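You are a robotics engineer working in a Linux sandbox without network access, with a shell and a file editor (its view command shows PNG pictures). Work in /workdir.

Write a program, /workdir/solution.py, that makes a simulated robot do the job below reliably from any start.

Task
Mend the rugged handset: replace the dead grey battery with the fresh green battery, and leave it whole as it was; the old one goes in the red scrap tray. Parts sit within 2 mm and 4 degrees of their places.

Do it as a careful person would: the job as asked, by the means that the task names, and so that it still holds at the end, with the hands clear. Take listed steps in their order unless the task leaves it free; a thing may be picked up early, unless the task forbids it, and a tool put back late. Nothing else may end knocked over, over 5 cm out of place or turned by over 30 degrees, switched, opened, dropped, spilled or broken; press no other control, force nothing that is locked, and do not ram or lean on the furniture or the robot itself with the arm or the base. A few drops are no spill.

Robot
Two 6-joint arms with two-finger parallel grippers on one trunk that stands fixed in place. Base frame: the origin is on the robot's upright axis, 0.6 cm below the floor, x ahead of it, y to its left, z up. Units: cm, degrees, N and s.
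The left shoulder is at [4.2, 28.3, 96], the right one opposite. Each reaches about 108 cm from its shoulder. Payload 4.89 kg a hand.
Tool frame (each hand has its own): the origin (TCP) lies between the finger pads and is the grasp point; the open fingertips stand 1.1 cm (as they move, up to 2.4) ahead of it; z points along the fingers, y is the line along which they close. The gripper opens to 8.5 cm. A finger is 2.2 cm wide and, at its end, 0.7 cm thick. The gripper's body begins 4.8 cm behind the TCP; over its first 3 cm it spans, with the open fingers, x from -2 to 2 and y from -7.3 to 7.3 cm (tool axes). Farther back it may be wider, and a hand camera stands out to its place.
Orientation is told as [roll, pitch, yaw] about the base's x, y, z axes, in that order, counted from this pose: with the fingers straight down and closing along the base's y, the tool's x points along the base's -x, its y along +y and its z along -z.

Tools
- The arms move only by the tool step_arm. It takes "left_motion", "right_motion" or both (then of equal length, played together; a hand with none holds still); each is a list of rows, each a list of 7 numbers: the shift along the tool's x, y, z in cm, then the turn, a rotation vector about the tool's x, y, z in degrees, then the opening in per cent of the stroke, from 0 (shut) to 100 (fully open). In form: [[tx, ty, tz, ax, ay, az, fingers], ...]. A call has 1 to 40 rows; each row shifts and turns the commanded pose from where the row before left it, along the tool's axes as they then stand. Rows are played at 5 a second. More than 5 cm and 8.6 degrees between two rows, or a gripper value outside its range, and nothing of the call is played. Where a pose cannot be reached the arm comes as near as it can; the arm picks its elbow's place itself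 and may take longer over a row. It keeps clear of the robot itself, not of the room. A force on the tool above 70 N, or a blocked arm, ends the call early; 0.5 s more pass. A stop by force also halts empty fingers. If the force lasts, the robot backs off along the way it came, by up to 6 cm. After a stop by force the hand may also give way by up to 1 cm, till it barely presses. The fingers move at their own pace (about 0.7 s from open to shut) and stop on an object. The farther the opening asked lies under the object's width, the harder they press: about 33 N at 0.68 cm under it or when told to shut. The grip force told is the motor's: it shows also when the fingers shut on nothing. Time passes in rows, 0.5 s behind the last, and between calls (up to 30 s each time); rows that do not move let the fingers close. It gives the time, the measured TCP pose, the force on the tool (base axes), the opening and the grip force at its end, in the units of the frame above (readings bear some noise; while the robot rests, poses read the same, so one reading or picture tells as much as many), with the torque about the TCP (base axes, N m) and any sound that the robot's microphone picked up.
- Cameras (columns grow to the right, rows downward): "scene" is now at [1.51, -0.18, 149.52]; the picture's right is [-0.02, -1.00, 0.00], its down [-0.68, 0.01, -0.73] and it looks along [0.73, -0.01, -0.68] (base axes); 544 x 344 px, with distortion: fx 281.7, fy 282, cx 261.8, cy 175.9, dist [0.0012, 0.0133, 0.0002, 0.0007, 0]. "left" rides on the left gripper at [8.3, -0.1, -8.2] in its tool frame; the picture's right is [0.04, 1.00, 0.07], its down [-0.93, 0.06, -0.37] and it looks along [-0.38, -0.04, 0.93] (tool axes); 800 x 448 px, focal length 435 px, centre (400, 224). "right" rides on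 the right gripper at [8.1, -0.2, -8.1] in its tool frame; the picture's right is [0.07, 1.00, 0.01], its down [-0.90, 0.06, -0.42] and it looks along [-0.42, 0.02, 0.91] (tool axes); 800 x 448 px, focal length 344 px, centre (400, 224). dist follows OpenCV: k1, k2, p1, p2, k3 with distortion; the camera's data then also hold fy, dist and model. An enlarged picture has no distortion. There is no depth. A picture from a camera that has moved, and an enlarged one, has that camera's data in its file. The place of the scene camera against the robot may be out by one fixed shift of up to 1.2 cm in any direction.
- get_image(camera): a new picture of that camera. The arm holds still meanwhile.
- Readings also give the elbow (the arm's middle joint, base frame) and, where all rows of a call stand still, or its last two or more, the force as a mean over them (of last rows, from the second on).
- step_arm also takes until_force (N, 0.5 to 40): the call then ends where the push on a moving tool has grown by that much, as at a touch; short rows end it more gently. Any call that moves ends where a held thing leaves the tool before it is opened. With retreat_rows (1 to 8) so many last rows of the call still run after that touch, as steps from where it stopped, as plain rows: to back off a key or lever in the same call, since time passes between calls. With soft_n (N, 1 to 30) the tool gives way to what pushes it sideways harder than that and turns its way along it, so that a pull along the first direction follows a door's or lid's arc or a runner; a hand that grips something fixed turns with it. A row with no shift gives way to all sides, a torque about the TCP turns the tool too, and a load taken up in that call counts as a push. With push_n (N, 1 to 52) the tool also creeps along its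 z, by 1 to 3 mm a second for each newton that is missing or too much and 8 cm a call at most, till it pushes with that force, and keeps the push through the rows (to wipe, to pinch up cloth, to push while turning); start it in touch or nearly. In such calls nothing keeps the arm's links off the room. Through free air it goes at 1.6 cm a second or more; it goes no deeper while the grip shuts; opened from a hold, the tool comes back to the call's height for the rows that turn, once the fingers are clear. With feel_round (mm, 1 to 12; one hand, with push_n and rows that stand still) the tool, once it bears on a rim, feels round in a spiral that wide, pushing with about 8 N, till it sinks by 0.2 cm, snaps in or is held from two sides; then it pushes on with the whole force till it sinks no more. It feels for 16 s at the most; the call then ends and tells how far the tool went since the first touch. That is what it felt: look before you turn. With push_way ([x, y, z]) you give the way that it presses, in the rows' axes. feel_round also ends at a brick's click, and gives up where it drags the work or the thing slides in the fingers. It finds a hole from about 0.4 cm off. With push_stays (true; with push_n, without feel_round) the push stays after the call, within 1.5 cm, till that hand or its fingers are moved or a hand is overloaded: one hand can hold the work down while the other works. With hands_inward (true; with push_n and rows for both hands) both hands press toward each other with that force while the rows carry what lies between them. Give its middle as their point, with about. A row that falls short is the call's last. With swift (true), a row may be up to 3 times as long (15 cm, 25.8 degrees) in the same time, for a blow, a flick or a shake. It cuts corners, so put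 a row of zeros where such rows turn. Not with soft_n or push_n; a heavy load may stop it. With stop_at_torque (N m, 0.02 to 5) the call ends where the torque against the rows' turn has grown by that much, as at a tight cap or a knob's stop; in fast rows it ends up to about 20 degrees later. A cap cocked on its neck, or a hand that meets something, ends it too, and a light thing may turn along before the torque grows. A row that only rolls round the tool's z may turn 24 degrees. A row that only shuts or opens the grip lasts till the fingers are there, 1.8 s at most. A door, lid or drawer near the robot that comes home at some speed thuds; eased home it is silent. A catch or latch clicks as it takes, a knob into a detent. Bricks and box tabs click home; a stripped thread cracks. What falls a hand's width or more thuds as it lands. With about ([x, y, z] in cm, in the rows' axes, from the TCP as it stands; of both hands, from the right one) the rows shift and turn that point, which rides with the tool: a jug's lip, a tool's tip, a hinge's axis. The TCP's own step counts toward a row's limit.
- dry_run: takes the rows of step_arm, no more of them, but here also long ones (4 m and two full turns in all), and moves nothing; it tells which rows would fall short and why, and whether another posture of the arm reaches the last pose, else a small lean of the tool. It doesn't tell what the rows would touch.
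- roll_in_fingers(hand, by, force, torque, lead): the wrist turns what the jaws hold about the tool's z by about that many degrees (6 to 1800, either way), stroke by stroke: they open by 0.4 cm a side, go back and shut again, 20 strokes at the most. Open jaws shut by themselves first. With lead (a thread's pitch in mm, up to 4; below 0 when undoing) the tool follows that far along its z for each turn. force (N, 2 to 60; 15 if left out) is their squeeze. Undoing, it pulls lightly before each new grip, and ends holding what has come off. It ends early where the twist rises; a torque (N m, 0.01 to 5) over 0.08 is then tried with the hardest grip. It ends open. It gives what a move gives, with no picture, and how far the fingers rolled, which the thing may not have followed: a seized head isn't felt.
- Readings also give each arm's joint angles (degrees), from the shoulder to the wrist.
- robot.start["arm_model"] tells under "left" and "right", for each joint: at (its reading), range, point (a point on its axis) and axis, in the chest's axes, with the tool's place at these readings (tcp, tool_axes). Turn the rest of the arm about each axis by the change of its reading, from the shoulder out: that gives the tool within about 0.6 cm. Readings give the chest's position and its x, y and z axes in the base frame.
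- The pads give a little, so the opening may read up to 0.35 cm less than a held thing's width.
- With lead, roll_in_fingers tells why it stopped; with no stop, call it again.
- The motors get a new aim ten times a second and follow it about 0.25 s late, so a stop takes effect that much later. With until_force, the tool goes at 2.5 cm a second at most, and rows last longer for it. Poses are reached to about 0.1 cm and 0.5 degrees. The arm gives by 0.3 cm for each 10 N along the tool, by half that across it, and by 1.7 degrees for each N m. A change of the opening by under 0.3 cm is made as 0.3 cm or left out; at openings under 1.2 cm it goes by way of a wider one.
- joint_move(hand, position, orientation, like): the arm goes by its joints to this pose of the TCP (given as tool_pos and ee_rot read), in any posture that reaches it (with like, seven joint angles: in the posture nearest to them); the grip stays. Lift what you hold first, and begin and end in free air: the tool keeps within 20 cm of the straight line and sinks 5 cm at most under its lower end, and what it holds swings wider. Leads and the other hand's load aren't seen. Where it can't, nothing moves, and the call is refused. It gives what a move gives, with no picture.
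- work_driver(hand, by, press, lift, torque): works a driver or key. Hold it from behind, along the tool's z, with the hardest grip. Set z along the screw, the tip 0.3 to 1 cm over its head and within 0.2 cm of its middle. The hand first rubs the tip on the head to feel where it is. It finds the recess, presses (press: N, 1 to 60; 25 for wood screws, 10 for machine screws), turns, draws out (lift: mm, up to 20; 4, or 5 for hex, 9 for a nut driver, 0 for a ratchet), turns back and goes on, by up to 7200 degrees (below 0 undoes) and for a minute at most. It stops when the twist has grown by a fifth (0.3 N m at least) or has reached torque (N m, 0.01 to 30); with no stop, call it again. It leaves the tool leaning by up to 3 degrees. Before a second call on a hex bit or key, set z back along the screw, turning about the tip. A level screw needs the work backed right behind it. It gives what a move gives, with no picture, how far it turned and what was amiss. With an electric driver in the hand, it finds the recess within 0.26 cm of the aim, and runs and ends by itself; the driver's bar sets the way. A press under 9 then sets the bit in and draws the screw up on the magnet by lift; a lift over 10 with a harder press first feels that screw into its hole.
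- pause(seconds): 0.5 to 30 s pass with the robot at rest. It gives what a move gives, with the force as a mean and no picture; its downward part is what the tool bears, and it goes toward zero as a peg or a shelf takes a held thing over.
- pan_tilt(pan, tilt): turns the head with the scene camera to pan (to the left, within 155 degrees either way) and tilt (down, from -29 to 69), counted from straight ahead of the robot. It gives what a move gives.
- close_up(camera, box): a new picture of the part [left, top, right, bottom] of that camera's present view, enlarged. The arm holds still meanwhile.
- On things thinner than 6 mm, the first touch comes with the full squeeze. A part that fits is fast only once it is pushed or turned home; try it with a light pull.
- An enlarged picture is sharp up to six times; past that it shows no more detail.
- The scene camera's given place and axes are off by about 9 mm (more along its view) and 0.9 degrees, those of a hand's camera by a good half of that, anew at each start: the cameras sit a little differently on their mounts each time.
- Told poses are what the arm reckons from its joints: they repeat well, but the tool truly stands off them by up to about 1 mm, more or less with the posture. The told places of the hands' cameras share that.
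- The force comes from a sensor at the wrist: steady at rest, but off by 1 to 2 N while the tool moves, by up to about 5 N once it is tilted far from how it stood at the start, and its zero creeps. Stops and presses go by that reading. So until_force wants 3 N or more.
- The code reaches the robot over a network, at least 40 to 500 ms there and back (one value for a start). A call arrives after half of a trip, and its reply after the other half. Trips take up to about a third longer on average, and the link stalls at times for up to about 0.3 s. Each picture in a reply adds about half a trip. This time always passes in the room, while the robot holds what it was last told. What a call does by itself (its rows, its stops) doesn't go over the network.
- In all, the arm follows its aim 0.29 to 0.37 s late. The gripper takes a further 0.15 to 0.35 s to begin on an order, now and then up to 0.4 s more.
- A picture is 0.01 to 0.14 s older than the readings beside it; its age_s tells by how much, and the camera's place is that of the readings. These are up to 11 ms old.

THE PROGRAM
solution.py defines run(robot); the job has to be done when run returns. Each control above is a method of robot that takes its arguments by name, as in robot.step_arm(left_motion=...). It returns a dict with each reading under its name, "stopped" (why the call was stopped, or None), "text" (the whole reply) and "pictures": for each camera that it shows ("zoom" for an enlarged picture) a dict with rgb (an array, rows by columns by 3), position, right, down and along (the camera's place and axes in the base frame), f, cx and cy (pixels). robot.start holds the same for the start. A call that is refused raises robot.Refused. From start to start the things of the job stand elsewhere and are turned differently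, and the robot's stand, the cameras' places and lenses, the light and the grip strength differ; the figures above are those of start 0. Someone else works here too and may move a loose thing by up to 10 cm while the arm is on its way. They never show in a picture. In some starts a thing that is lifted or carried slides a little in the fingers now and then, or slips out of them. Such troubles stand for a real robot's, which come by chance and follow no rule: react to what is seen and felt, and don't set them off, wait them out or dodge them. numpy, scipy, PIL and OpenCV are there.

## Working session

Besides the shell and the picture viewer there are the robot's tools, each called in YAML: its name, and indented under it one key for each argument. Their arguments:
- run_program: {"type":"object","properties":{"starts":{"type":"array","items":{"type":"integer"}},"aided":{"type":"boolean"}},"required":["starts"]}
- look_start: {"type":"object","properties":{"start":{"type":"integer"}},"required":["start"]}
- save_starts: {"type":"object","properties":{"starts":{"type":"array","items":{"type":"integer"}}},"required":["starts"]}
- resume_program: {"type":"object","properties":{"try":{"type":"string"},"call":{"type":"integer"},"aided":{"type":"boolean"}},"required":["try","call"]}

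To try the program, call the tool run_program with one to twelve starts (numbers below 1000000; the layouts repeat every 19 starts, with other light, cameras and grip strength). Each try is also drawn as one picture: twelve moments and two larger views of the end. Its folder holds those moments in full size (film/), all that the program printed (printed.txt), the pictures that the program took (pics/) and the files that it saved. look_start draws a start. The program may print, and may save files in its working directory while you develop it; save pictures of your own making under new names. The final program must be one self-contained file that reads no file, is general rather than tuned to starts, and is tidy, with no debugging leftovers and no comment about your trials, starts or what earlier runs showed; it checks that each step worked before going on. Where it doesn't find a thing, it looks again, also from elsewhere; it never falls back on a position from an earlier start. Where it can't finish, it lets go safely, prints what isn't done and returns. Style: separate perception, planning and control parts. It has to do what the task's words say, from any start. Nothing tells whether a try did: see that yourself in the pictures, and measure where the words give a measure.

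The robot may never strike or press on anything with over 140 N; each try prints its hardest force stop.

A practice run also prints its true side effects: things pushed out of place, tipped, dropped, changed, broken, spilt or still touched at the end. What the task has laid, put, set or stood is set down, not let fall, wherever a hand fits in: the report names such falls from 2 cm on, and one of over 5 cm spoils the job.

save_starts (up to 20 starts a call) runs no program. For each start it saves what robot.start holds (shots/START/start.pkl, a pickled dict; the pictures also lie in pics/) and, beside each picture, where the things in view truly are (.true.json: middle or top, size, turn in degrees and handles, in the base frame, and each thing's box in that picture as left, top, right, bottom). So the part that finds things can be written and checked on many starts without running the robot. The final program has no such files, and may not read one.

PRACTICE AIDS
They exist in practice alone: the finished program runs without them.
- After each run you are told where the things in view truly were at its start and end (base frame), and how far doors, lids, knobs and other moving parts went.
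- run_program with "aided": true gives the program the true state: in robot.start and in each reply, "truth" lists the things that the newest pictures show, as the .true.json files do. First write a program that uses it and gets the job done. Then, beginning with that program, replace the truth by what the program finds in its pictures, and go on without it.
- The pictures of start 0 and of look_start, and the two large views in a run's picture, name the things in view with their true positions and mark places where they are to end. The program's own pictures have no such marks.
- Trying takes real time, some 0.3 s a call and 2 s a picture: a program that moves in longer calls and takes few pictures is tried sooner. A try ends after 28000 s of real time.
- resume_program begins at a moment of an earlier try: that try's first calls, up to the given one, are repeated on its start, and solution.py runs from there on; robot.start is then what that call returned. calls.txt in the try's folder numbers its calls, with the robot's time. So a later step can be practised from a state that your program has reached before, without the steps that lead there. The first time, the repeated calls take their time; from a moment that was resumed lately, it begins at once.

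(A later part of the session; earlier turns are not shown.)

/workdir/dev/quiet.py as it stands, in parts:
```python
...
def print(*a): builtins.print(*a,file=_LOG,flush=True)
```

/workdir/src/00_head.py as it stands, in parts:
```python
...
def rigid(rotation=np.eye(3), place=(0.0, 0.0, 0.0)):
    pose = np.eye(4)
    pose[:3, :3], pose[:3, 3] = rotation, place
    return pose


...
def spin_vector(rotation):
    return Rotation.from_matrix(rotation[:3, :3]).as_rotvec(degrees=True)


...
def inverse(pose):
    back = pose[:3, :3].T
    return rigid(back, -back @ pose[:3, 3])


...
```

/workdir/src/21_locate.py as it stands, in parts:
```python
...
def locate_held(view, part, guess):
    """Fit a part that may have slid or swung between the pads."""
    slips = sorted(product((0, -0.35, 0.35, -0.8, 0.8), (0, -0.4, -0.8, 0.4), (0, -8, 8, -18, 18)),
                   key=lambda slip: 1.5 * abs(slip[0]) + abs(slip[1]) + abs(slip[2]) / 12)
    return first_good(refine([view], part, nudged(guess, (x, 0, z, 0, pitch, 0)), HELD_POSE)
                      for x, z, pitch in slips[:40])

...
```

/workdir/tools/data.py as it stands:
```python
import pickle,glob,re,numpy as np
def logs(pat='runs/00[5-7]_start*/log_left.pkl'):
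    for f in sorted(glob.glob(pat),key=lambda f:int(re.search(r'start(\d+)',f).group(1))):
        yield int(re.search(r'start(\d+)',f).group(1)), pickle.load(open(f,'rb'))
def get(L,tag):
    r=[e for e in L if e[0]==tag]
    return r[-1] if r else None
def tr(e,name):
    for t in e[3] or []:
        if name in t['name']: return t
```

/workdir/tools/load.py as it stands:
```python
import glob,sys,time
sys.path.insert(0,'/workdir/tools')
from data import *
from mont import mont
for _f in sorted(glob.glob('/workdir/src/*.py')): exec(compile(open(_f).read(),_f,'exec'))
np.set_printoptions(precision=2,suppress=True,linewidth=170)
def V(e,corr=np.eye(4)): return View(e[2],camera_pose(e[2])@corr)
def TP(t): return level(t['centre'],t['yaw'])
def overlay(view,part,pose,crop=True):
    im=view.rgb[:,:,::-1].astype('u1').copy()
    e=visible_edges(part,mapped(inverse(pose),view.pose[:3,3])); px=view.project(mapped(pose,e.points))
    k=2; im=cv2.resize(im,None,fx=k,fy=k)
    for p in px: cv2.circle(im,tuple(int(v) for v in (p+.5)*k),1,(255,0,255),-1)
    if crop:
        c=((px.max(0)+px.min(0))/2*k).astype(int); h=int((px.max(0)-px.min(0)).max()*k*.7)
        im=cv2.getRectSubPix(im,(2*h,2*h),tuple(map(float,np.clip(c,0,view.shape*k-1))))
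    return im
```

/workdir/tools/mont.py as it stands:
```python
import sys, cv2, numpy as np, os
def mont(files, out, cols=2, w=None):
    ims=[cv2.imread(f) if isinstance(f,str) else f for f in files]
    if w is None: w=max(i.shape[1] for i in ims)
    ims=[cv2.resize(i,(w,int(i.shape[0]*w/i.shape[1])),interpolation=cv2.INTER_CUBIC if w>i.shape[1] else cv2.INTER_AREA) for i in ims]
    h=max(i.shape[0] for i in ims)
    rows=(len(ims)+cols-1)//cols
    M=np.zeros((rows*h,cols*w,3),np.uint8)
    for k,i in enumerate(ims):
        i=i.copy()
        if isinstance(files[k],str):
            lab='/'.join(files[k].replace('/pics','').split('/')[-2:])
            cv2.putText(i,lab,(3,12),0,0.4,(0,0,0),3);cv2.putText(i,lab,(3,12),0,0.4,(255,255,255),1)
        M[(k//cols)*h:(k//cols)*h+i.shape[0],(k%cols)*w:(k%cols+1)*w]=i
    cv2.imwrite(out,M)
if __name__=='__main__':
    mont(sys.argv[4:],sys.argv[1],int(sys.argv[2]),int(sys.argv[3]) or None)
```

```bash
cd /workdir && cat > tools/t3.py <<'E'
exec(open('tools/load.py').read())
cal=pickle.load(open('tmp/cal.pkl','rb'))
R0=np.diag([-1.,1,-1])
def tool(e): return rigid(Rotation.from_euler('xyz',e[1]['left_ee_rot'],degrees=True).as_matrix()@R0,e[1]['left_tool_pos'])
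ims=[]
for tag,name,mk in [('cg','cover',make_cover),('ch2','cover',make_cover),('c2','cover',make_cover),('c3','cover',make_cover),('dg','dead',make_dead_battery),('dh','dead',make_dead_battery),('dt','dead',make_dead_battery),('fh','fresh',make_fresh_battery),('f4','fresh',make_fresh_battery),('f5','fresh',make_fresh_battery)]:
  print(tag)
  for n,L in logs():
    corr,home,s=cal[n]; e=get(L,tag)
    if e is None or tr(e,name) is None or e[1]['left_gripper_width']<1: continue
    t0=time.time(); T=TP(tr(e,name)); v=V(e,corr); part=mk(s)
    g=tool(e)@rigid(np.diag([1.,-1,-1]),(0,0,1.7 if name=='cover' else 2.0))
    f=locate_held(v,part,g)
    d=inverse(T)@f.pose; h=inverse(g)@f.pose
    print('  ',n,'%.2f'%f.support,d[:3,3],'%.1f'%spin_vector(d)[2],'t',tr(e,name)['tilt'],'| hand',h[:3,3],spin_vector(h),'| home',(inverse(home)@f.pose)[:3,3] if tag in('cg','dg','c3','f5') else '','%.1fs'%(time.time()-t0))
    if f.support<0.8: ims.append(overlay(v,part,f.pose))
for n,L in logs():
    if n==7: ims.append(get(L,'tray')[2]['rgb'][:,:,::-1])
mont(ims[-12:],'tmp/a.png',4,450)
E
python3 tools/t3.py
```

```text
cg
   0 0.67 [0.07 0.01 0.09] -0.0 t 0 | hand [0.04 0.02 0.15] [0.02 0.4  0.06] | home [0.01 0.04 0.06] 0.4s
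   2 0.95 [-0.1  -0.01 -0.11] 0.1 t 0 | hand [-0.05 -0.01  0.11] [-0.03  0.07 -0.01] | home [-0.03  0.01 -0.03] 0.0s
   3 0.93 [-0.09 -0.04  0.04] -0.0 t 0 | hand [-0.07  0.    0.24] [0.04 0.02 0.07] | home [-0.01 -0.02  0.03] 0.0s
   4 0.84 [-0.02  0.01  0.  ] -0.2 t 0 | hand [ 0.05 -0.02  0.05] [-0.01  0.19 -0.09] | home [-0.01  0.01 -0.03] 0.0s
   5 0.87 [-0.02 -0.01 -0.02] -0.2 t 0 | hand [-0.1   0.01  0.22] [-0.04  0.21 -0.23] | home [ 0.01  0.04 -0.03] 0.0s
   6 0.88 [-0.06  0.05 -0.08] 0.0 t 0 | hand [-0.08  0.04  0.05] [-0.    0.23  0.04] | home [-0.01  0.03 -0.02] 0.0s
   7 0.86 [-0.06  0.02 -0.03] 0.3 t 0 | hand [-0.04 -0.    0.07] [0.06 0.08 0.27] | home [-0.01 -0.01 -0.03] 0.0s
   8 0.92 [-0.04 -0.01 -0.06] -0.2 t 0 | hand [-0.08 -0.01  0.03] [-0.02  0.35 -0.13] | home [-0.   -0.    0.01] 0.0s
   9 0.80 [ 0.   -0.06 -0.06] -0.1 t 0 | hand [ 0.06 -0.04  0.06] [0.01 0.02 0.04] | home [-0.01  0.    0.02] 0.4s
   10 0.81 [ 0.05 -0.07  0.07] 0.1 t 0 | hand [ 0.03 -0.07  0.19] [0.09 0.37 0.25] | home [ 0.02 -0.04  0.04] 0.0s
   11 0.90 [-0.04 -0.02  0.02] 0.0 t 0 | hand [-0.08 -0.04  0.2 ] [0.02 0.16 0.13] | home [-0.01 -0.01  0.02] 0.0s
   12 0.83 [-0.05 -0.04 -0.09] -0.3 t 0 | hand [-0.08  0.02  0.02] [-0.01  0.52 -0.05] | home [-0.01  0.01  0.  ] 0.0s
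   13 0.92 [ 0.04  0.03 -0.07] 0.2 t 0 | hand [0.04 0.05 0.05] [0.   0.24 0.17] | home [-0.01  0.02 -0.02] 0.0s
   14 0.91 [-0.02  0.02 -0.03] -0.1 t 0 | hand [-0.03 -0.03  0.11] [ 0.    0.21 -0.14] | home [ 0.01  0.01 -0.02] 0.0s
ch2
   0 0.68 [ 0.13 -0.02  0.03] -0.1 t 0 | hand [ 0.12 -0.02  0.09] [0.02 0.14 0.04] | home  0.4s
   2 0.93 [-0.06  0.07 -0.08] 0.1 t 0 | hand [-0.05  0.02  0.14] [-0.03  0.1  -0.03] | home  0.0s
   3 0.90 [-0.07  0.03  0.09] -0.0 t 0 | hand [-0.08  0.02  0.28] [0.04 0.04 0.07] | home  0.0s
   4 0.86 [-0.04 -0.07 -0.  ] -0.2 t 0 | hand [ 0.06 -0.04  0.11] [-0.02  0.2  -0.07] | home  0.0s
   5 0.87 [ 0.01 -0.02 -0.04] -0.2 t 0 | hand [-0.04 -0.    0.23] [-0.04  0.14 -0.25] | home  0.0s
   6 0.84 [-0.03  0.03 -0.1 ] 0.0 t 0 | hand [-0.06 -0.    0.03] [-0.01  0.11  0.02] | home  0.0s
   7 0.87 [-0.02 -0.06 -0.1 ] 0.2 t 0 | hand [-0.05 -0.01  0.07] [0.06 0.11 0.24] | home  0.0s
   8 0.91 [-0.08 -0.05 -0.01] -0.2 t 0 | hand [-0.09  0.02  0.04] [-0.02  0.36 -0.12] | home  0.0s
   9 0.86 [-0.    0.01 -0.  ] -0.1 t 0 | hand [ 0.08  0.04 -0.62] [-0.01  0.2  -0.01] | home  0.0s
   10 0.85 [ 0.07 -0.04  0.08] 0.2 t 0 | hand [ 0.08 -0.06 -0.35] [ 0.08 -0.07  0.28] | home  0.0s
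   11 0.87 [ 0.03 -0.04 -0.01] 0.0 t 0 | hand [-0.08 -0.05  0.17] [0.01 0.04 0.11] | home  0.0s
   12 0.82 [-0.04  0.01 -0.06] -0.3 t 0 | hand [-0.06  0.02  0.04] [-0.02  0.4  -0.06] | home  0.0s
   13 0.90 [ 0.08 -0.01 -0.06] 0.1 t 0 | hand [0.07 0.05 0.06] [0.01 0.24 0.18] | home  0.0s
   14 0.91 [-0.03 -0.   -0.02] -0.1 t 0 | hand [-0.    0.04  0.09] [ 0.    0.17 -0.11] | home  0.0s
c2
   2 0.93 [-0.01 -0.01 -0.09] -0.2 t 0 | hand [-0.02  0.01 -0.07] [-0.02  0.2   0.03] | home  0.0s
   3 0.89 [-0.04  0.01  0.03] -0.2 t 0 | hand [-0.03  0.02  0.28] [0.03 0.25 0.14] | home  0.0s
   4 0.85 [ 0.03 -0.08  0.03] -0.3 t 0 | hand [ 0.07 -0.01 -0.01] [0.01 0.11 0.05] | home  0.0s
   5 0.84 [-0.03  0.02 -0.06] -0.3 t 0 | hand [-0.06 -0.01  0.13] [-0.09  0.22 -0.26] | home  0.0s
   6 0.80 [-0.06  0.06 -0.05] -0.2 t 0 | hand [ 0.05  0.05 -0.02] [0.01 0.12 0.07] | home  0.1s
   7 0.86 [-0.07 -0.03 -0.08] 0.1 t 0 | hand [0.13 0.02 0.1 ] [0.05 0.13 0.25] | home  0.0s
   8 0.91 [-0.   -0.03 -0.07] -0.1 t 0 | hand [-0.04 -0.03  0.02] [-0.03  0.4  -0.19] | home  0.0s
   11 0.85 [ 0.   -0.07 -0.05] 0.0 t 0 | hand [ 0.03 -0.05  0.18] [0.02 0.07 0.14] | home  0.0s
   13 0.91 [-0.03 -0.01 -0.04] -0.1 t 0 | hand [-0.    0.   -0.07] [-0.02  0.26  0.02] | home  0.0s
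   14 0.90 [0.03 0.02 0.  ] -0.3 t 1 | hand [-0.03  0.01 -0.27] [-0.02 -0.37 -0.08] | home  0.0s
c3
   2 0.94 [-0.04  0.   -0.07] -0.2 t 0 | hand [-0.02  0.01 -0.06] [-0.02  0.09  0.02] | home [0.03 0.02 0.11] 0.0s
   3 0.91 [-0.05 -0.01  0.05] -0.2 t 0 | hand [0.01 0.01 0.3 ] [0.03 0.26 0.12] | home [0.02 0.01 0.14] 0.0s
   4 0.88 [ 0.01 -0.01  0.06] -0.3 t 0 | hand [0.07 0.01 0.02] [0.01 0.13 0.05] | home [ 0.02 -0.02  0.13] 0.0s
   5 0.89 [-0.02  0.02 -0.  ] -0.3 t 0 | hand [-0.1   0.01  0.13] [-0.09  0.26 -0.21] | home [0.01 0.08 0.09] 0.0s
   6 0.81 [-0.06 -0.01 -0.08] -0.2 t 0 | hand [ 0.03  0.04 -0.06] [0.01 0.24 0.08] | home [-0.    0.08  0.08] 0.0s
   7 0.85 [ 0.02 -0.   -0.06] 0.1 t 0 | hand [ 0.09 -0.02  0.14] [0.05 0.12 0.22] | home [-0.02 -0.03  0.84] 0.0s
   8 0.92 [-0.03 -0.08 -0.04] -0.1 t 0 | hand [-0.06 -0.01 -0.  ] [-0.02  0.4  -0.16] | home [0.02 0.02 0.14] 0.0s
   11 0.87 [-0.   -0.03 -0.04] 0.0 t 0 | hand [ 0.05 -0.04  0.19] [0.02 0.06 0.13] | home [ 0.03 -0.02  0.15] 0.0s
   13 0.94 [-0.01  0.01 -0.04] -0.1 t 0 | hand [-0.04  0.03 -0.06] [-0.02  0.29  0.01] | home [-0.07 -0.    0.1 ] 0.0s
   14 0.91 [-0.01  0.06 -0.01] -0.2 t 0 | hand [-0.04 -0.01 -0.23] [-0.03 -0.63 -0.1 ] | home [0.01 0.04 0.11] 0.0s
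dg
   0 0.81 [ 0.07 -0.1   0.01] 0.0 t 0 | hand [-0.05  0.   -0.02] [0.01 0.39 0.13] | home [-1.12  0.02 -0.11] 0.0s
   2 0.94 [-0.01 -0.03 -0.01] 0.1 t 0 | hand [-0.03  0.02 -0.06] [-0.01  0.14 -0.04] | home [-1.24 -0.01 -0.14] 0.0s
   3 0.91 [-0.04 -0.02 -0.02] 0.0 t 0 | hand [-0.16 -0.04 -0.02] [0.02 0.08 0.11] | home [-1.27 -0.   -0.12] 0.0s
   4 0.93 [-0.01 -0.03 -0.02] -0.2 t 0 | hand [-0.07 -0.02 -0.03] [ 0.    0.27 -0.01] | home [-1.19 -0.02 -0.15] 0.0s
   5 0.84 [-0.09  0.03 -0.12] -0.2 t 0 | hand [-0.22  0.01 -0.01] [-0.    0.54 -0.17] | home [-1.3   0.07 -0.22] 0.0s
   6 0.91 [-0.07 -0.04 -0.13] 0.0 t 0 | hand [-0.13  0.03 -0.13] [0.01 0.32 0.04] | home [-1.23 -0.02 -0.18] 0.0s
   7 0.80 [ 0.05 -0.08 -0.04] -0.9 t 0 | hand [-0.08 -0.03 -0.02] [0.02 0.23 0.21] | home [-1.19  0.02 -0.14] 0.0s
   8 0.90 [-0.01 -0.05 -0.02] -0.2 t 0 | hand [-0.08 -0.01 -0.14] [-0.01  0.52 -0.1 ] | home [-1.18  0.06 -0.15] 0.0s
   9 0.88 [-0.05  0.04 -0.01] -0.1 t 0 | hand [-0.04  0.03 -0.2 ] [ 0.   -0.07  0.1 ] | home [-1.17  0.07 -0.13] 0.0s
   10 0.77 [ 0.   -0.04  0.02] 0.1 t 0 | hand [-0.09 -0.07 -0.04] [0.02 0.44 0.19] | home [-1.13 -0.02 -0.11] 0.5s
   11 0.89 [ 0.   -0.08 -0.01] 0.1 t 0 | hand [-0.19 -0.04 -0.  ] [0.01 0.27 0.08] | home [-1.31 -0.04 -0.12] 0.0s
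   12 0.89 [-0.    0.   -0.15] -0.2 t 0 | hand [-0.06  0.01 -0.13] [-0.    0.19 -0.03] | home [-1.19  0.06 -0.16] 0.0s
   13 0.92 [0.   0.   0.01] 0.0 t 0 | hand [ 0.01  0.05 -0.14] [0.02 0.21 0.13] | home [-1.17  0.   -0.14] 0.0s
   14 0.91 [-0.02  0.03 -0.  ] -0.1 t 0 | hand [-0.1   0.02 -0.09] [ 0.    0.45 -0.08] | home [-1.22 -0.02 -0.19] 0.0s
dh
   0 0.81 [ 0.09 -0.11 -0.03] 0.0 t 0 | hand [-0.04  0.01 -0.03] [0.01 0.58 0.12] | home  0.0s
   2 0.96 [-0.07 -0.02 -0.06] 0.1 t 0 | hand [-0.11  0.   -0.07] [-0.01  0.25 -0.01] | home  0.0s
   3 0.94 [-0.05  0.05 -0.02] 0.0 t 0 | hand [-0.16 -0.01 -0.02] [0.02 0.1  0.14] | home  0.0s
   4 0.93 [-0.01 -0.06  0.01] -0.2 t 0 | hand [-0.04 -0.04 -0.04] [ 0.    0.29 -0.01] | home  0.0s
   5 0.87 [-0.09  0.02 -0.1 ] -0.2 t 0 | hand [-0.21 -0.01  0.04] [-0.    0.41 -0.16] | home  0.0s
   6 0.86 [ 0.    0.01 -0.12] 0.1 t 0 | hand [-0.13  0.03 -0.11] [0.01 0.34 0.05] | home  0.0s
   8 0.91 [-0.02 -0.07 -0.01] -0.2 t 0 | hand [-0.09  0.01 -0.16] [-0.01  0.44 -0.1 ] | home  0.0s
   9 0.92 [-0.05 -0.03 -0.  ] -0.1 t 0 | hand [-0.02  0.02 -0.18] [0.   0.07 0.12] | home  0.0s
   10 0.77 [-0.01 -0.05  0.06] 0.1 t 0 | hand [-0.08 -0.04 -0.03] [0.03 0.54 0.18] | home  0.5s
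   11 0.90 [-0.01 -0.02 -0.  ] 0.1 t 0 | hand [-0.17 -0.05 -0.03] [0.01 0.21 0.08] | home  0.0s
   12 0.92 [-0.02 -0.01 -0.19] -0.2 t 0 | hand [-0.07  0.03 -0.14] [-0.    0.14 -0.02] | home  0.0s
   13 0.93 [ 0.04  0.05 -0.07] 0.0 t 0 | hand [-0.02  0.04 -0.13] [0.02 0.3  0.14] | home  0.0s
   14 0.91 [-0.01 -0.01  0.02] -0.1 t 0 | hand [-0.1   0.01 -0.07] [-0.    0.4  -0.07] | home  0.0s
dt
   0 0.86 [ 0.04 -0.05  0.11] 0.1 t 13 | hand [ 0.02 -0.03  0.02] [0.01 0.21 0.12] | home  0.0s
   2 0.94 [-0.01  0.07 -0.08] 0.1 t 1 | hand [-0.09  0.01 -0.33] [-0.01  0.03 -0.06] | home  0.0s
   3 0.93 [-0.04 -0.06  0.06] 0.0 t 0 | hand [-0.15 -0.01 -0.02] [0.02 0.02 0.1 ] | home  0.0s
   4 0.94 [-0.01 -0.04 -0.  ] 0.1 t 0 | hand [-0.04 -0.   -0.04] [-0.    0.37  0.  ] | home  0.0s
   5 0.83 [-0.1   0.04 -0.12] -0.2 t 0 | hand [-0.23  0.03 -0.02] [-0.01  0.65 -0.16] | home  0.0s
   6 0.90 [-0.06 -0.01 -0.14] 0.1 t 0 | hand [-0.18  0.01 -0.18] [0.   0.3  0.06] | home  0.0s
   8 0.89 [-0.04 -0.07 -0.11] 0.1 t 0 | hand [-0.14  0.01 -0.15] [-0.01  0.64 -0.08] | home  0.0s
   9 0.93 [-0.03 -0.02 -0.01] -0.1 t 0 | hand [-0.05  0.02 -0.22] [-0.    0.29  0.13] | home  0.0s
   10 0.79 [-0.07 -0.08 -0.03] 0.2 t 3 | hand [-0.09 -0.05 -0.54] [ 0.03 -2.38  0.2 ] | home  0.5s
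   11 0.90 [-0.01 -0.03 -0.06] 0.1 t 1 | hand [-0.16 -0.04 -0.05] [0.01 0.11 0.07] | home  0.0s
   12 0.91 [-0.09 -0.   -0.21] 0.1 t 0 | hand [-0.08  0.04 -0.18] [-0.01  0.34 -0.03] | home  0.0s
   13 0.94 [ 0.01  0.02 -0.04] -0.0 t 0 | hand [-0.05 -0.02 -0.14] [0.01 0.46 0.1 ] | home  0.0s
   14 0.88 [-0.02  0.08 -0.06] -0.1 t 0 | hand [-0.09  0.02 -0.09] [-0.    0.41 -0.06] | home  0.0s
fh
   0 0.16 [-0.53  0.03  4.62] 1.0 t 0 | hand [-0.45  0.02 -0.36] [ 0.   -0.4   0.01] | home  0.4s
   2 0.96 [-0.02 -0.01 -0.09] 0.1 t 0 | hand [-0.04  0.02 -0.1 ] [-0.01 -0.04 -0.05] | home  0.0s
   3 0.89 [ 0.05 -0.04  0.03] 0.2 t 0 | hand [ 0.03 -0.02  0.13] [0.01 0.2  0.08] | home  0.0s
   4 0.84 [-0.09  0.06 -0.06] -0.0 t 0 | hand [-0.08  0.02 -0.08] [ 0.01 -0.06  0.09] | home  0.0s
   5 0.85 [-0.04  0.02 -0.17] -0.2 t 0 | hand [ 0.06  0.   -0.02] [-0.02  0.51 -0.06] | home  0.0s
   6 0.88 [-0.08  0.02 -0.07] -0.0 t 0 | hand [-0.09  0.02 -0.03] [0.01 0.31 0.09] | home  0.0s
   7 0.88 [-0.05 -0.05 -0.1 ] -0.2 t 0 | hand [-0.12 -0.03  0.03] [ 0.   -0.18  0.01] | home  0.0s
   8 0.86 [-0.12 -0.07 -0.09] -0.1 t 0 | hand [-0.09 -0.03 -0.02] [-0.01  0.82 -0.1 ] | home  0.0s
   10 0.81 [-0.01 -0.1  -0.02] 0.0 t 0 | hand [-0.04 -0.03 -0.2 ] [0.02 0.66 0.13] | home  0.0s
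   11 0.80 [-0.03  0.01 -0.02] 0.1 t 0 | hand [-0.01  0.02 -0.01] [0.02 0.14 0.14] | home  0.0s
   13 0.92 [-0.05 -0.02 -0.12] 0.9 t 0 | hand [ 0.08  0.01 -0.04] [-0.02  0.19 -0.13] | home  0.0s
   14 0.82 [ 0.04 -0.01 -0.02] -0.1 t 0 | hand [-0.07  0.   -0.  ] [0.   0.51 0.01] | home  0.0s
f4
   2 0.85 [-0.08  0.06  0.03] -0.3 t 0 | hand [-0.04  0.02 -0.02] [-0.01  1.35 -0.05] | home  0.0s
   3 0.94 [-0.02 -0.05  0.04] -0.1 t 0 | hand [-0.01  0.03  0.17] [0.01 0.2  0.11] | home  0.0s
   4 0.90 [-0.01 -0.   -0.03] -0.2 t 0 | hand [-0.03  0.   -0.01] [ 0.01 -0.14  0.06] | home  0.0s
   5 0.86 [ 0.   -0.02 -0.06] -0.1 t 0 | hand [ 0.06 -0.02  0.04] [-0.01  0.62 -0.1 ] | home  0.0s
   6 0.91 [-0.01  0.04 -0.07] -0.4 t 0 | hand [-0.05  0.04  0.03] [0.01 0.06 0.05] | home  0.0s
   7 0.90 [ 0.02 -0.   -0.09] -0.1 t 0 | hand [-0.1  -0.01  0.07] [ 0.   -0.1   0.03] | home  0.0s
   8 0.88 [-0.03 -0.03 -0.06] 0.0 t 0 | hand [-0.01 -0.01  0.  ] [-0.02  0.24 -0.09] | home  0.0s
   11 0.82 [ 0.02 -0.01  0.02] -0.0 t 0 | hand [ 0.02 -0.03  0.08] [0.01 0.71 0.09] | home  0.0s
   13 0.81 [-0.05 -0.    0.02] 0.8 t 1 | hand [0.12 0.01 0.05] [-0.02  1.66 -0.11] | home  0.1s
   14 0.94 [ 0.04  0.06 -0.03] -0.1 t 0 | hand [-0.04  0.02 -0.03] [-0.   0.1 -0. ] | home  0.0s
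f5
   2 0.94 [-0.   -0.01 -0.02] -0.2 t 0 | hand [-0.03 -0.   -0.04] [-0.01  0.1  -0.05] | home [-1.23  0.02 -0.14] 0.0s
   3 0.89 [-0.11  0.02 -0.02] -0.2 t 0 | hand [-0.05  0.    0.13] [0.01 0.41 0.11] | home [-1.25 -0.02 -0.12] 0.0s
   4 0.91 [ 0.01 -0.01 -0.03] -0.3 t 0 | hand [-0.04 -0.    0.  ] [0.   0.25 0.04] | home [-1.17 -0.01 -0.15] 0.0s
   5 0.79 [-0.07  0.01 -0.13] -0.1 t 0 | hand [ 0.01 -0.02 -0.02] [-0.02  0.87 -0.1 ] | home [-1.28  0.05 -0.23] 0.4s
   6 0.82 [-0.06  0.03 -0.08] -0.3 t 0 | hand [-0.08 -0.01  0.05] [0.01 0.36 0.05] | home [-1.21  0.05 -0.12] 0.0s
   7 0.81 [-0.   -0.01 -0.06] -0.1 t 0 | hand [-0.15 -0.01  0.11] [-0.    1.07  0.03] | home [-1.14 -0.    0.83] 0.0s
   8 0.81 [-0.08 -0.08 -0.01] 0.0 t 0 | hand [-0.06 -0.01  0.  ] [-0.01  0.64 -0.08] | home [-1.14  0.01 -0.13] 0.0s
   11 0.80 [-0.01 -0.08 -0.01] 0.0 t 0 | hand [-0.   -0.03  0.04] [0.01 0.27 0.1 ] | home [-1.25  0.03 -0.12] 0.1s
   13 0.87 [ 0.04  0.02 -0.08] -0.2 t 1 | hand [ 0.09  0.02 -0.03] [-0.02  0.21 -0.11] | home [-1.23  0.01 -0.14] 0.0s
   14 0.87 [-0.    0.    0.01] -0.2 t 0 | hand [-0.06  0.02 -0.01] [-0.    0.49  0.01] | home [-1.14  0.04 -0.18] 0.0s
```

View /workdir/tmp/a.png

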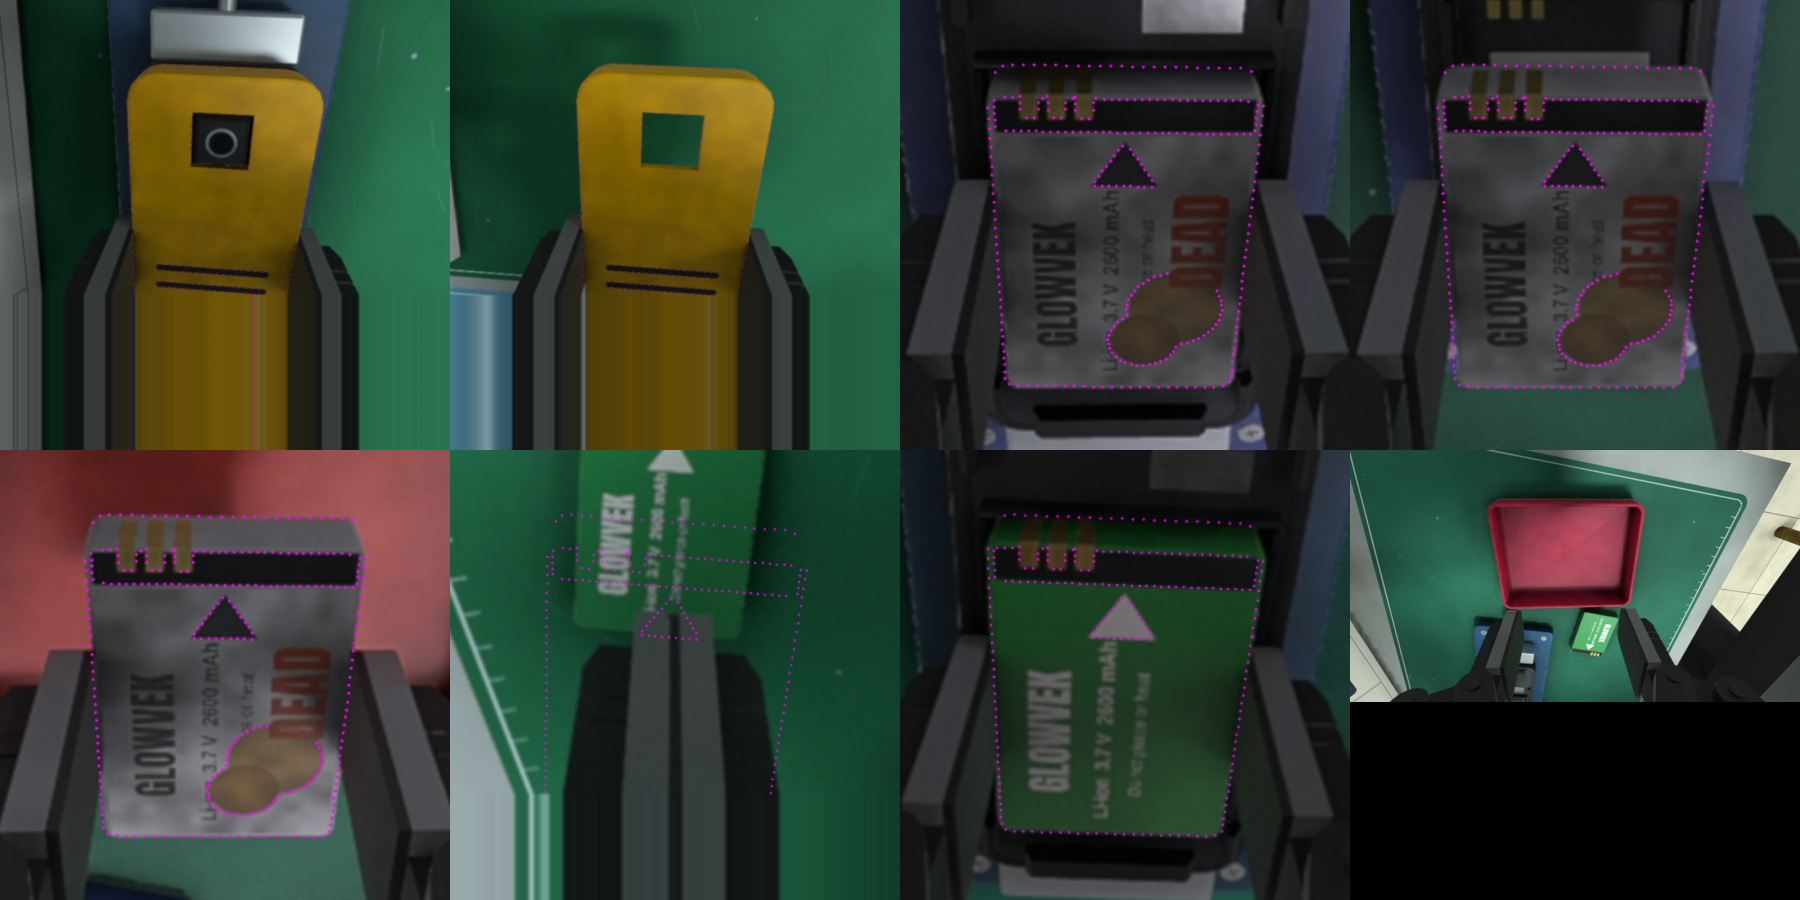

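save_starts:
  starts: [20,21,22,23,24,25,26,27,28,29,30,31,32,33,34,35,36,37,38,57]

```text
shots/20: start.pkl, pics/000_scene.true.json, pics/000_right.true.json, pics/000_left.true.json
shots/21: start.pkl, pics/000_scene.true.json, pics/000_right.true.json, pics/000_left.true.json
shots/22: start.pkl, pics/000_scene.true.json, pics/000_right.true.json, pics/000_left.true.json
shots/23: start.pkl, pics/000_scene.true.json, pics/000_right.true.json, pics/000_left.true.json
shots/24: start.pkl, pics/000_scene.true.json, pics/000_right.true.json, pics/000_left.true.json
shots/25: start.pkl, pics/000_scene.true.json, pics/000_right.true.json, pics/000_left.true.json
shots/26: start.pkl, pics/000_scene.true.json, pics/000_right.true.json, pics/000_left.true.json
shots/27: start.pkl, pics/000_scene.true.json, pics/000_right.true.json, pics/000_left.true.json
shots/28: start.pkl, pics/000_scene.true.json, pics/000_right.true.json, pics/000_left.true.json
shots/29: start.pkl, pics/000_scene.true.json, pics/000_right.true.json, pics/000_left.true.json
shots/30: start.pkl, pics/000_scene.true.json, pics/000_right.true.json, pics/000_left.true.json
shots/31: start.pkl, pics/000_scene.true.json, pics/000_right.true.json, pics/000_left.true.json
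shots/32: start.pkl, pics/000_scene.true.json, pics/000_right.true.json, pics/000_left.true.json
shots/33: start.pkl, pics/000_scene.true.json, pics/000_right.true.json, pics/000_left.true.json
shots/34: start.pkl, pics/000_scene.true.json, pics/000_right.true.json, pics/000_left.true.json
shots/35: start.pkl, pics/000_scene.true.json, pics/000_right.true.json, pics/000_left.true.json
shots/36: start.pkl, pics/000_scene.true.json, pics/000_right.true.json, pics/000_left.true.json
shots/37: start.pkl, pics/000_scene.true.json, pics/000_right.true.json, pics/000_left.true.json
shots/38: start.pkl, pics/000_scene.true.json, pics/000_right.true.json, pics/000_left.true.json
shots/57: start.pkl, pics/000_scene.true.json, pics/000_right.true.json, pics/000_left.true.json
```

```bash
cd /workdir && cat > tools/dist.py <<'E'
import json,glob,re,numpy as np
rows=[]
for d in glob.glob('shots/*'):
    n=int(d.split('/')[1]); T={}
    for f in glob.glob(d+'/pics/*.true.json'):
        for t in json.load(open(f))['things']: T[t['name']]=t
    rows.append((n%19,n,T))
for l,n,T in sorted(rows,key=lambda r:r[:2]):
    s='%2d %3d '%(l,n)
    for k in ('yellow battery cover','fresh green battery','red scrap tray'):
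        if k in T:
            c=np.array(T[k]['centre']); s+=' | %5.1f %5.1f %5.1f %5.0f t%d L%3.0f R%3.0f'%(*c,T[k]['yaw'],T[k]['tilt'],np.linalg.norm(c[:2]-[6,42]),np.linalg.norm(c[:2]-[6,-42]))
        else: s+=' | '+' '*36
    print(s,T.get('red scrap tray',{}).get('size'))
E
python3 tools/dist.py
```

```text
 0   0  |  84.3   9.4  78.1   -76 t0 L 85 R 94 |  71.6   4.0  75.0    88 t0 L 76 R 80 |  86.3  -7.8  75.9   -82 t0 L 94 R 87 [9.5, 12.8, 2.6]
 0  19  |  84.3   9.4  78.1   -76 t0 L 85 R 94 |  71.6   4.0  75.0    88 t0 L 76 R 80 |                                      None
 0  38  |  84.3   9.4  78.1   -76 t0 L 85 R 94 |  71.6   4.0  75.0    88 t0 L 76 R 80 |                                      None
 0  57  |  84.3   9.4  78.1   -76 t0 L 85 R 94 |  71.6   4.0  75.0    88 t0 L 76 R 80 |  86.3  -7.8  75.9   -82 t0 L 94 R 87 [9.5, 12.8, 2.6]
 1   1  |  56.1   9.5  77.8   -77 t0 L 60 R 72 |  40.3  14.3  74.5  -176 t0 L 44 R 66 |  59.7  -8.2  75.3   -88 t0 L 74 R 63 [9.7, 12.1, 2.5]
 1  20  |  56.1   9.5  77.8   -77 t0 L 60 R 72 |  40.3  14.3  74.5  -176 t0 L 44 R 66 |  59.7  -8.2  75.3   -88 t0 L 74 R 63 [9.7, 12.1, 2.5]
 2   2  |  41.9  -4.0  78.5   -90 t0 L 58 R 52 |  44.9  18.3  75.0  -116 t0 L 46 R 72 |  38.4 -24.4  75.8   -84 t0 L 74 R 37 [9.5, 12.8, 2.5]
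 2  21  |  41.9  -4.0  78.5   -90 t0 L 58 R 52 |  44.9  18.3  75.0  -116 t0 L 46 R 72 |  38.4 -24.4  75.8   -84 t0 L 74 R 37 [9.5, 12.8, 2.5]
 3   3  |  73.1  -0.3  77.7  -148 t0 L 79 R 79 |  89.5   9.2  74.2    26 t0 L 90 R 98 |  56.0  -9.5  75.0  -162 t0 L 72 R 60 [9.2, 12.0, 2.5]
 3  22  |  73.1  -0.2  77.7  -148 t0 L 79 R 79 |  89.5   9.2  74.2    26 t0 L 90 R 98 |  56.0  -9.5  75.0  -162 t0 L 72 R 60 [9.2, 12.0, 2.5]
 4   4  |  42.4   5.1  78.4   -89 t0 L 52 R 60 |  51.6  -1.1  75.1    29 t0 L 63 R 61 |  40.4 -16.4  75.9   -94 t0 L 68 R 43 [9.4, 12.9, 2.4]
 4  23  |  42.4   5.1  78.4   -89 t0 L 52 R 60 |  51.6  -1.1  75.1    29 t0 L 63 R 61 |  40.4 -16.4  75.9   -94 t0 L 68 R 43 [9.4, 12.9, 2.4]
 5   5  |  64.8   1.8  78.3  -104 t0 L 71 R 73 |  63.5  18.7  74.8   125 t0 L 62 R 84 |  56.5 -17.8  75.5   -93 t0 L 78 R 56 [9.6, 12.7, 2.5]
 5  24  |  64.8   1.8  78.3  -104 t0 L 71 R 73 |  63.5  18.7  74.8   125 t0 L 62 R 84 |  56.5 -17.8  75.5   -93 t0 L 78 R 56 [9.6, 12.7, 2.5]
 6   6  |  64.2   1.5  77.0   -84 t0 L 71 R 73 |  67.9  17.8  73.6    15 t0 L 66 R 86 |  66.1 -17.3  74.4   -70 t0 L 84 R 65 [9.6, 12.3, 2.5]
 6  25  |  64.2   1.5  77.0   -84 t0 L 71 R 73 |  67.9  17.8  73.6    15 t0 L 66 R 86 |  66.1 -17.3  74.4   -70 t0 L 84 R 65 [9.6, 12.3, 2.5]
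 7   7  |  44.5  -7.2  78.5   -89 t0 L 62 R 52 |  36.0 -17.3  75.2    87 t0 L 66 R 39 |  40.8 -26.6  76.0   -79 t0 L 77 R 38 [9.7, 12.1, 2.5]
 7  26  |  44.5  -7.2  78.5   -89 t0 L 62 R 52 |  36.0 -17.4  75.2    87 t0 L 67 R 39 |  40.8 -26.6  76.0   -79 t0 L 77 R 38 [9.7, 12.1, 2.5]
 8   8  |  49.3   7.4  78.6   -80 t0 L 55 R 66 |  33.1  14.3  75.3   -74 t0 L 39 R 62 |  49.9 -14.4  76.1   -91 t0 L 71 R 52 [9.7, 12.6, 2.5]
 8  27  |  49.3   7.4  78.6   -80 t0 L 55 R 66 |  33.1  14.3  75.3   -74 t0 L 39 R 62 |  49.9 -14.4  76.1   -91 t0 L 71 R 52 [9.7, 12.6, 2.5]
 9   9  |  56.2 -10.3  78.7   -97 t0 L 72 R 59 |  46.0  15.9  75.4   161 t0 L 48 R 70 |  53.6 -29.3  76.2   -78 t0 L 86 R 49 [9.4, 12.7, 2.4]
 9  28  |  56.2 -10.3  78.7   -97 t0 L 72 R 59 |  46.0  15.9  75.4   161 t0 L 48 R 70 |  53.6 -29.3  76.2   -78 t0 L 86 R 49 [9.4, 12.7, 2.4]
10  10  |  58.3  -4.3  77.6   -86 t0 L 70 R 64 |  53.5  26.1  74.4   -59 t0 L 50 R 83 |  58.5 -25.3  75.2   -71 t0 L 85 R 55 [9.6, 12.3, 2.5]
10  29  |  58.3  -4.3  77.6   -86 t0 L 70 R 64 |  53.5  26.1  74.4   -59 t0 L 50 R 83 |  58.5 -25.3  75.2   -71 t0 L 85 R 55 [9.6, 12.3, 2.5]
11  11  |  62.2   6.0  78.9  -131 t0 L 67 R 74 |  76.3   6.2  75.4    94 t0 L 79 R 85 |  49.6  -6.2  76.2  -137 t0 L 65 R 56 [9.9, 12.3, 2.5]
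11  30  |  62.2   6.0  78.9  -131 t0 L 67 R 74 |  76.3   6.2  75.4    94 t0 L 79 R 85 |  49.6  -6.2  76.2  -137 t0 L 65 R 56 [9.9, 12.3, 2.5]
12  12  |  65.2   3.4  78.1   -75 t0 L 71 R 75 |  51.1  16.2  74.8   -17 t0 L 52 R 74 |  66.4 -17.8  75.6   -81 t0 L 85 R 65 [9.7, 12.6, 2.5]
12  31  |  65.2   3.4  78.1   -75 t0 L 71 R 75 |  51.1  16.2  74.8   -17 t0 L 52 R 74 |  66.4 -17.8  75.6   -81 t0 L 85 R 65 [9.7, 12.6, 2.5]
13  13  |  57.5  -3.9  77.5  -100 t0 L 69 R 64 |  64.5 -11.4  74.2    63 t0 L 79 R 66 |  50.7 -23.4  74.9  -110 t0 L 79 R 48 [9.6, 12.6, 2.4]
13  32  |  57.5  -3.9  77.5  -100 t0 L 69 R 64 |  64.5 -11.4  74.2    63 t0 L 79 R 66 |  50.7 -23.4  74.9  -110 t0 L 79 R 48 [9.6, 12.6, 2.4]
14  14  |  61.7  -1.4  78.2  -146 t0 L 71 R 69 |  67.8  11.6  74.8   -93 t0 L 69 R 82 |  45.9 -11.1  75.6  -139 t0 L 66 R 50 [9.5, 12.4, 2.6]
14  33  |  61.7  -1.4  78.2  -146 t0 L 71 R 69 |  67.8  11.6  74.8   -93 t0 L 69 R 82 |  45.9 -11.1  75.6  -139 t0 L 66 R 50 [9.5, 12.4, 2.6]
15  15  |  45.0 -11.6  77.3   -95 t0 L 66 R 49 |  52.5   6.0  73.7    70 t0 L 59 R 67 |  40.1 -29.3  74.5  -101 t0 L 79 R 36 [9.7, 12.5, 2.5]
15  34  |  45.0 -11.6  77.3   -95 t0 L 66 R 49 |  52.5   6.0  73.7    70 t0 L 59 R 67 |  40.2 -29.3  74.5  -101 t0 L 79 R 36 [9.7, 12.5, 2.5]
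16  16  |  51.2  19.2  76.7   -79 t0 L 51 R 76 |  48.8  39.2  73.5   -55 t0 L 43 R 92 |  54.4  -1.4  74.3   -68 t0 L 65 R 63 [9.7, 12.6, 2.5]
16  35  |  51.2  19.2  76.7   -79 t0 L 51 R 76 |  48.8  39.2  73.5   -55 t0 L 43 R 92 |  54.4  -1.4  74.3   -68 t0 L 65 R 63 [9.7, 12.6, 2.5]
17  17  |  57.3  -4.1  78.6  -129 t0 L 69 R 64 |  71.6  19.7  75.0  -171 t0 L 69 R 90 |  42.4 -17.8  75.7  -117 t0 L 70 R 44 [9.9, 12.8, 2.4]
17  36  |  57.3  -4.1  78.6  -129 t0 L 69 R 64 |  71.6  19.6  75.0  -171 t0 L 69 R 90 |  42.4 -17.8  75.7  -117 t0 L 70 R 44 [9.9, 12.8, 2.4]
18  18  |  73.2   9.8  78.0   -93 t0 L 75 R 85 |  59.0   7.8  74.5    83 t0 L 63 R 73 |  70.4  -8.7  75.2   -91 t0 L 82 R 72 [9.7, 12.7, 2.5]
18  37  |  73.2   9.8  78.0   -93 t0 L 75 R 85 |  59.0   7.8  74.5    83 t0 L 63 R 73 |  70.4  -8.7  75.2   -91 t0 L 82 R 72 [9.7, 12.7, 2.5]
```

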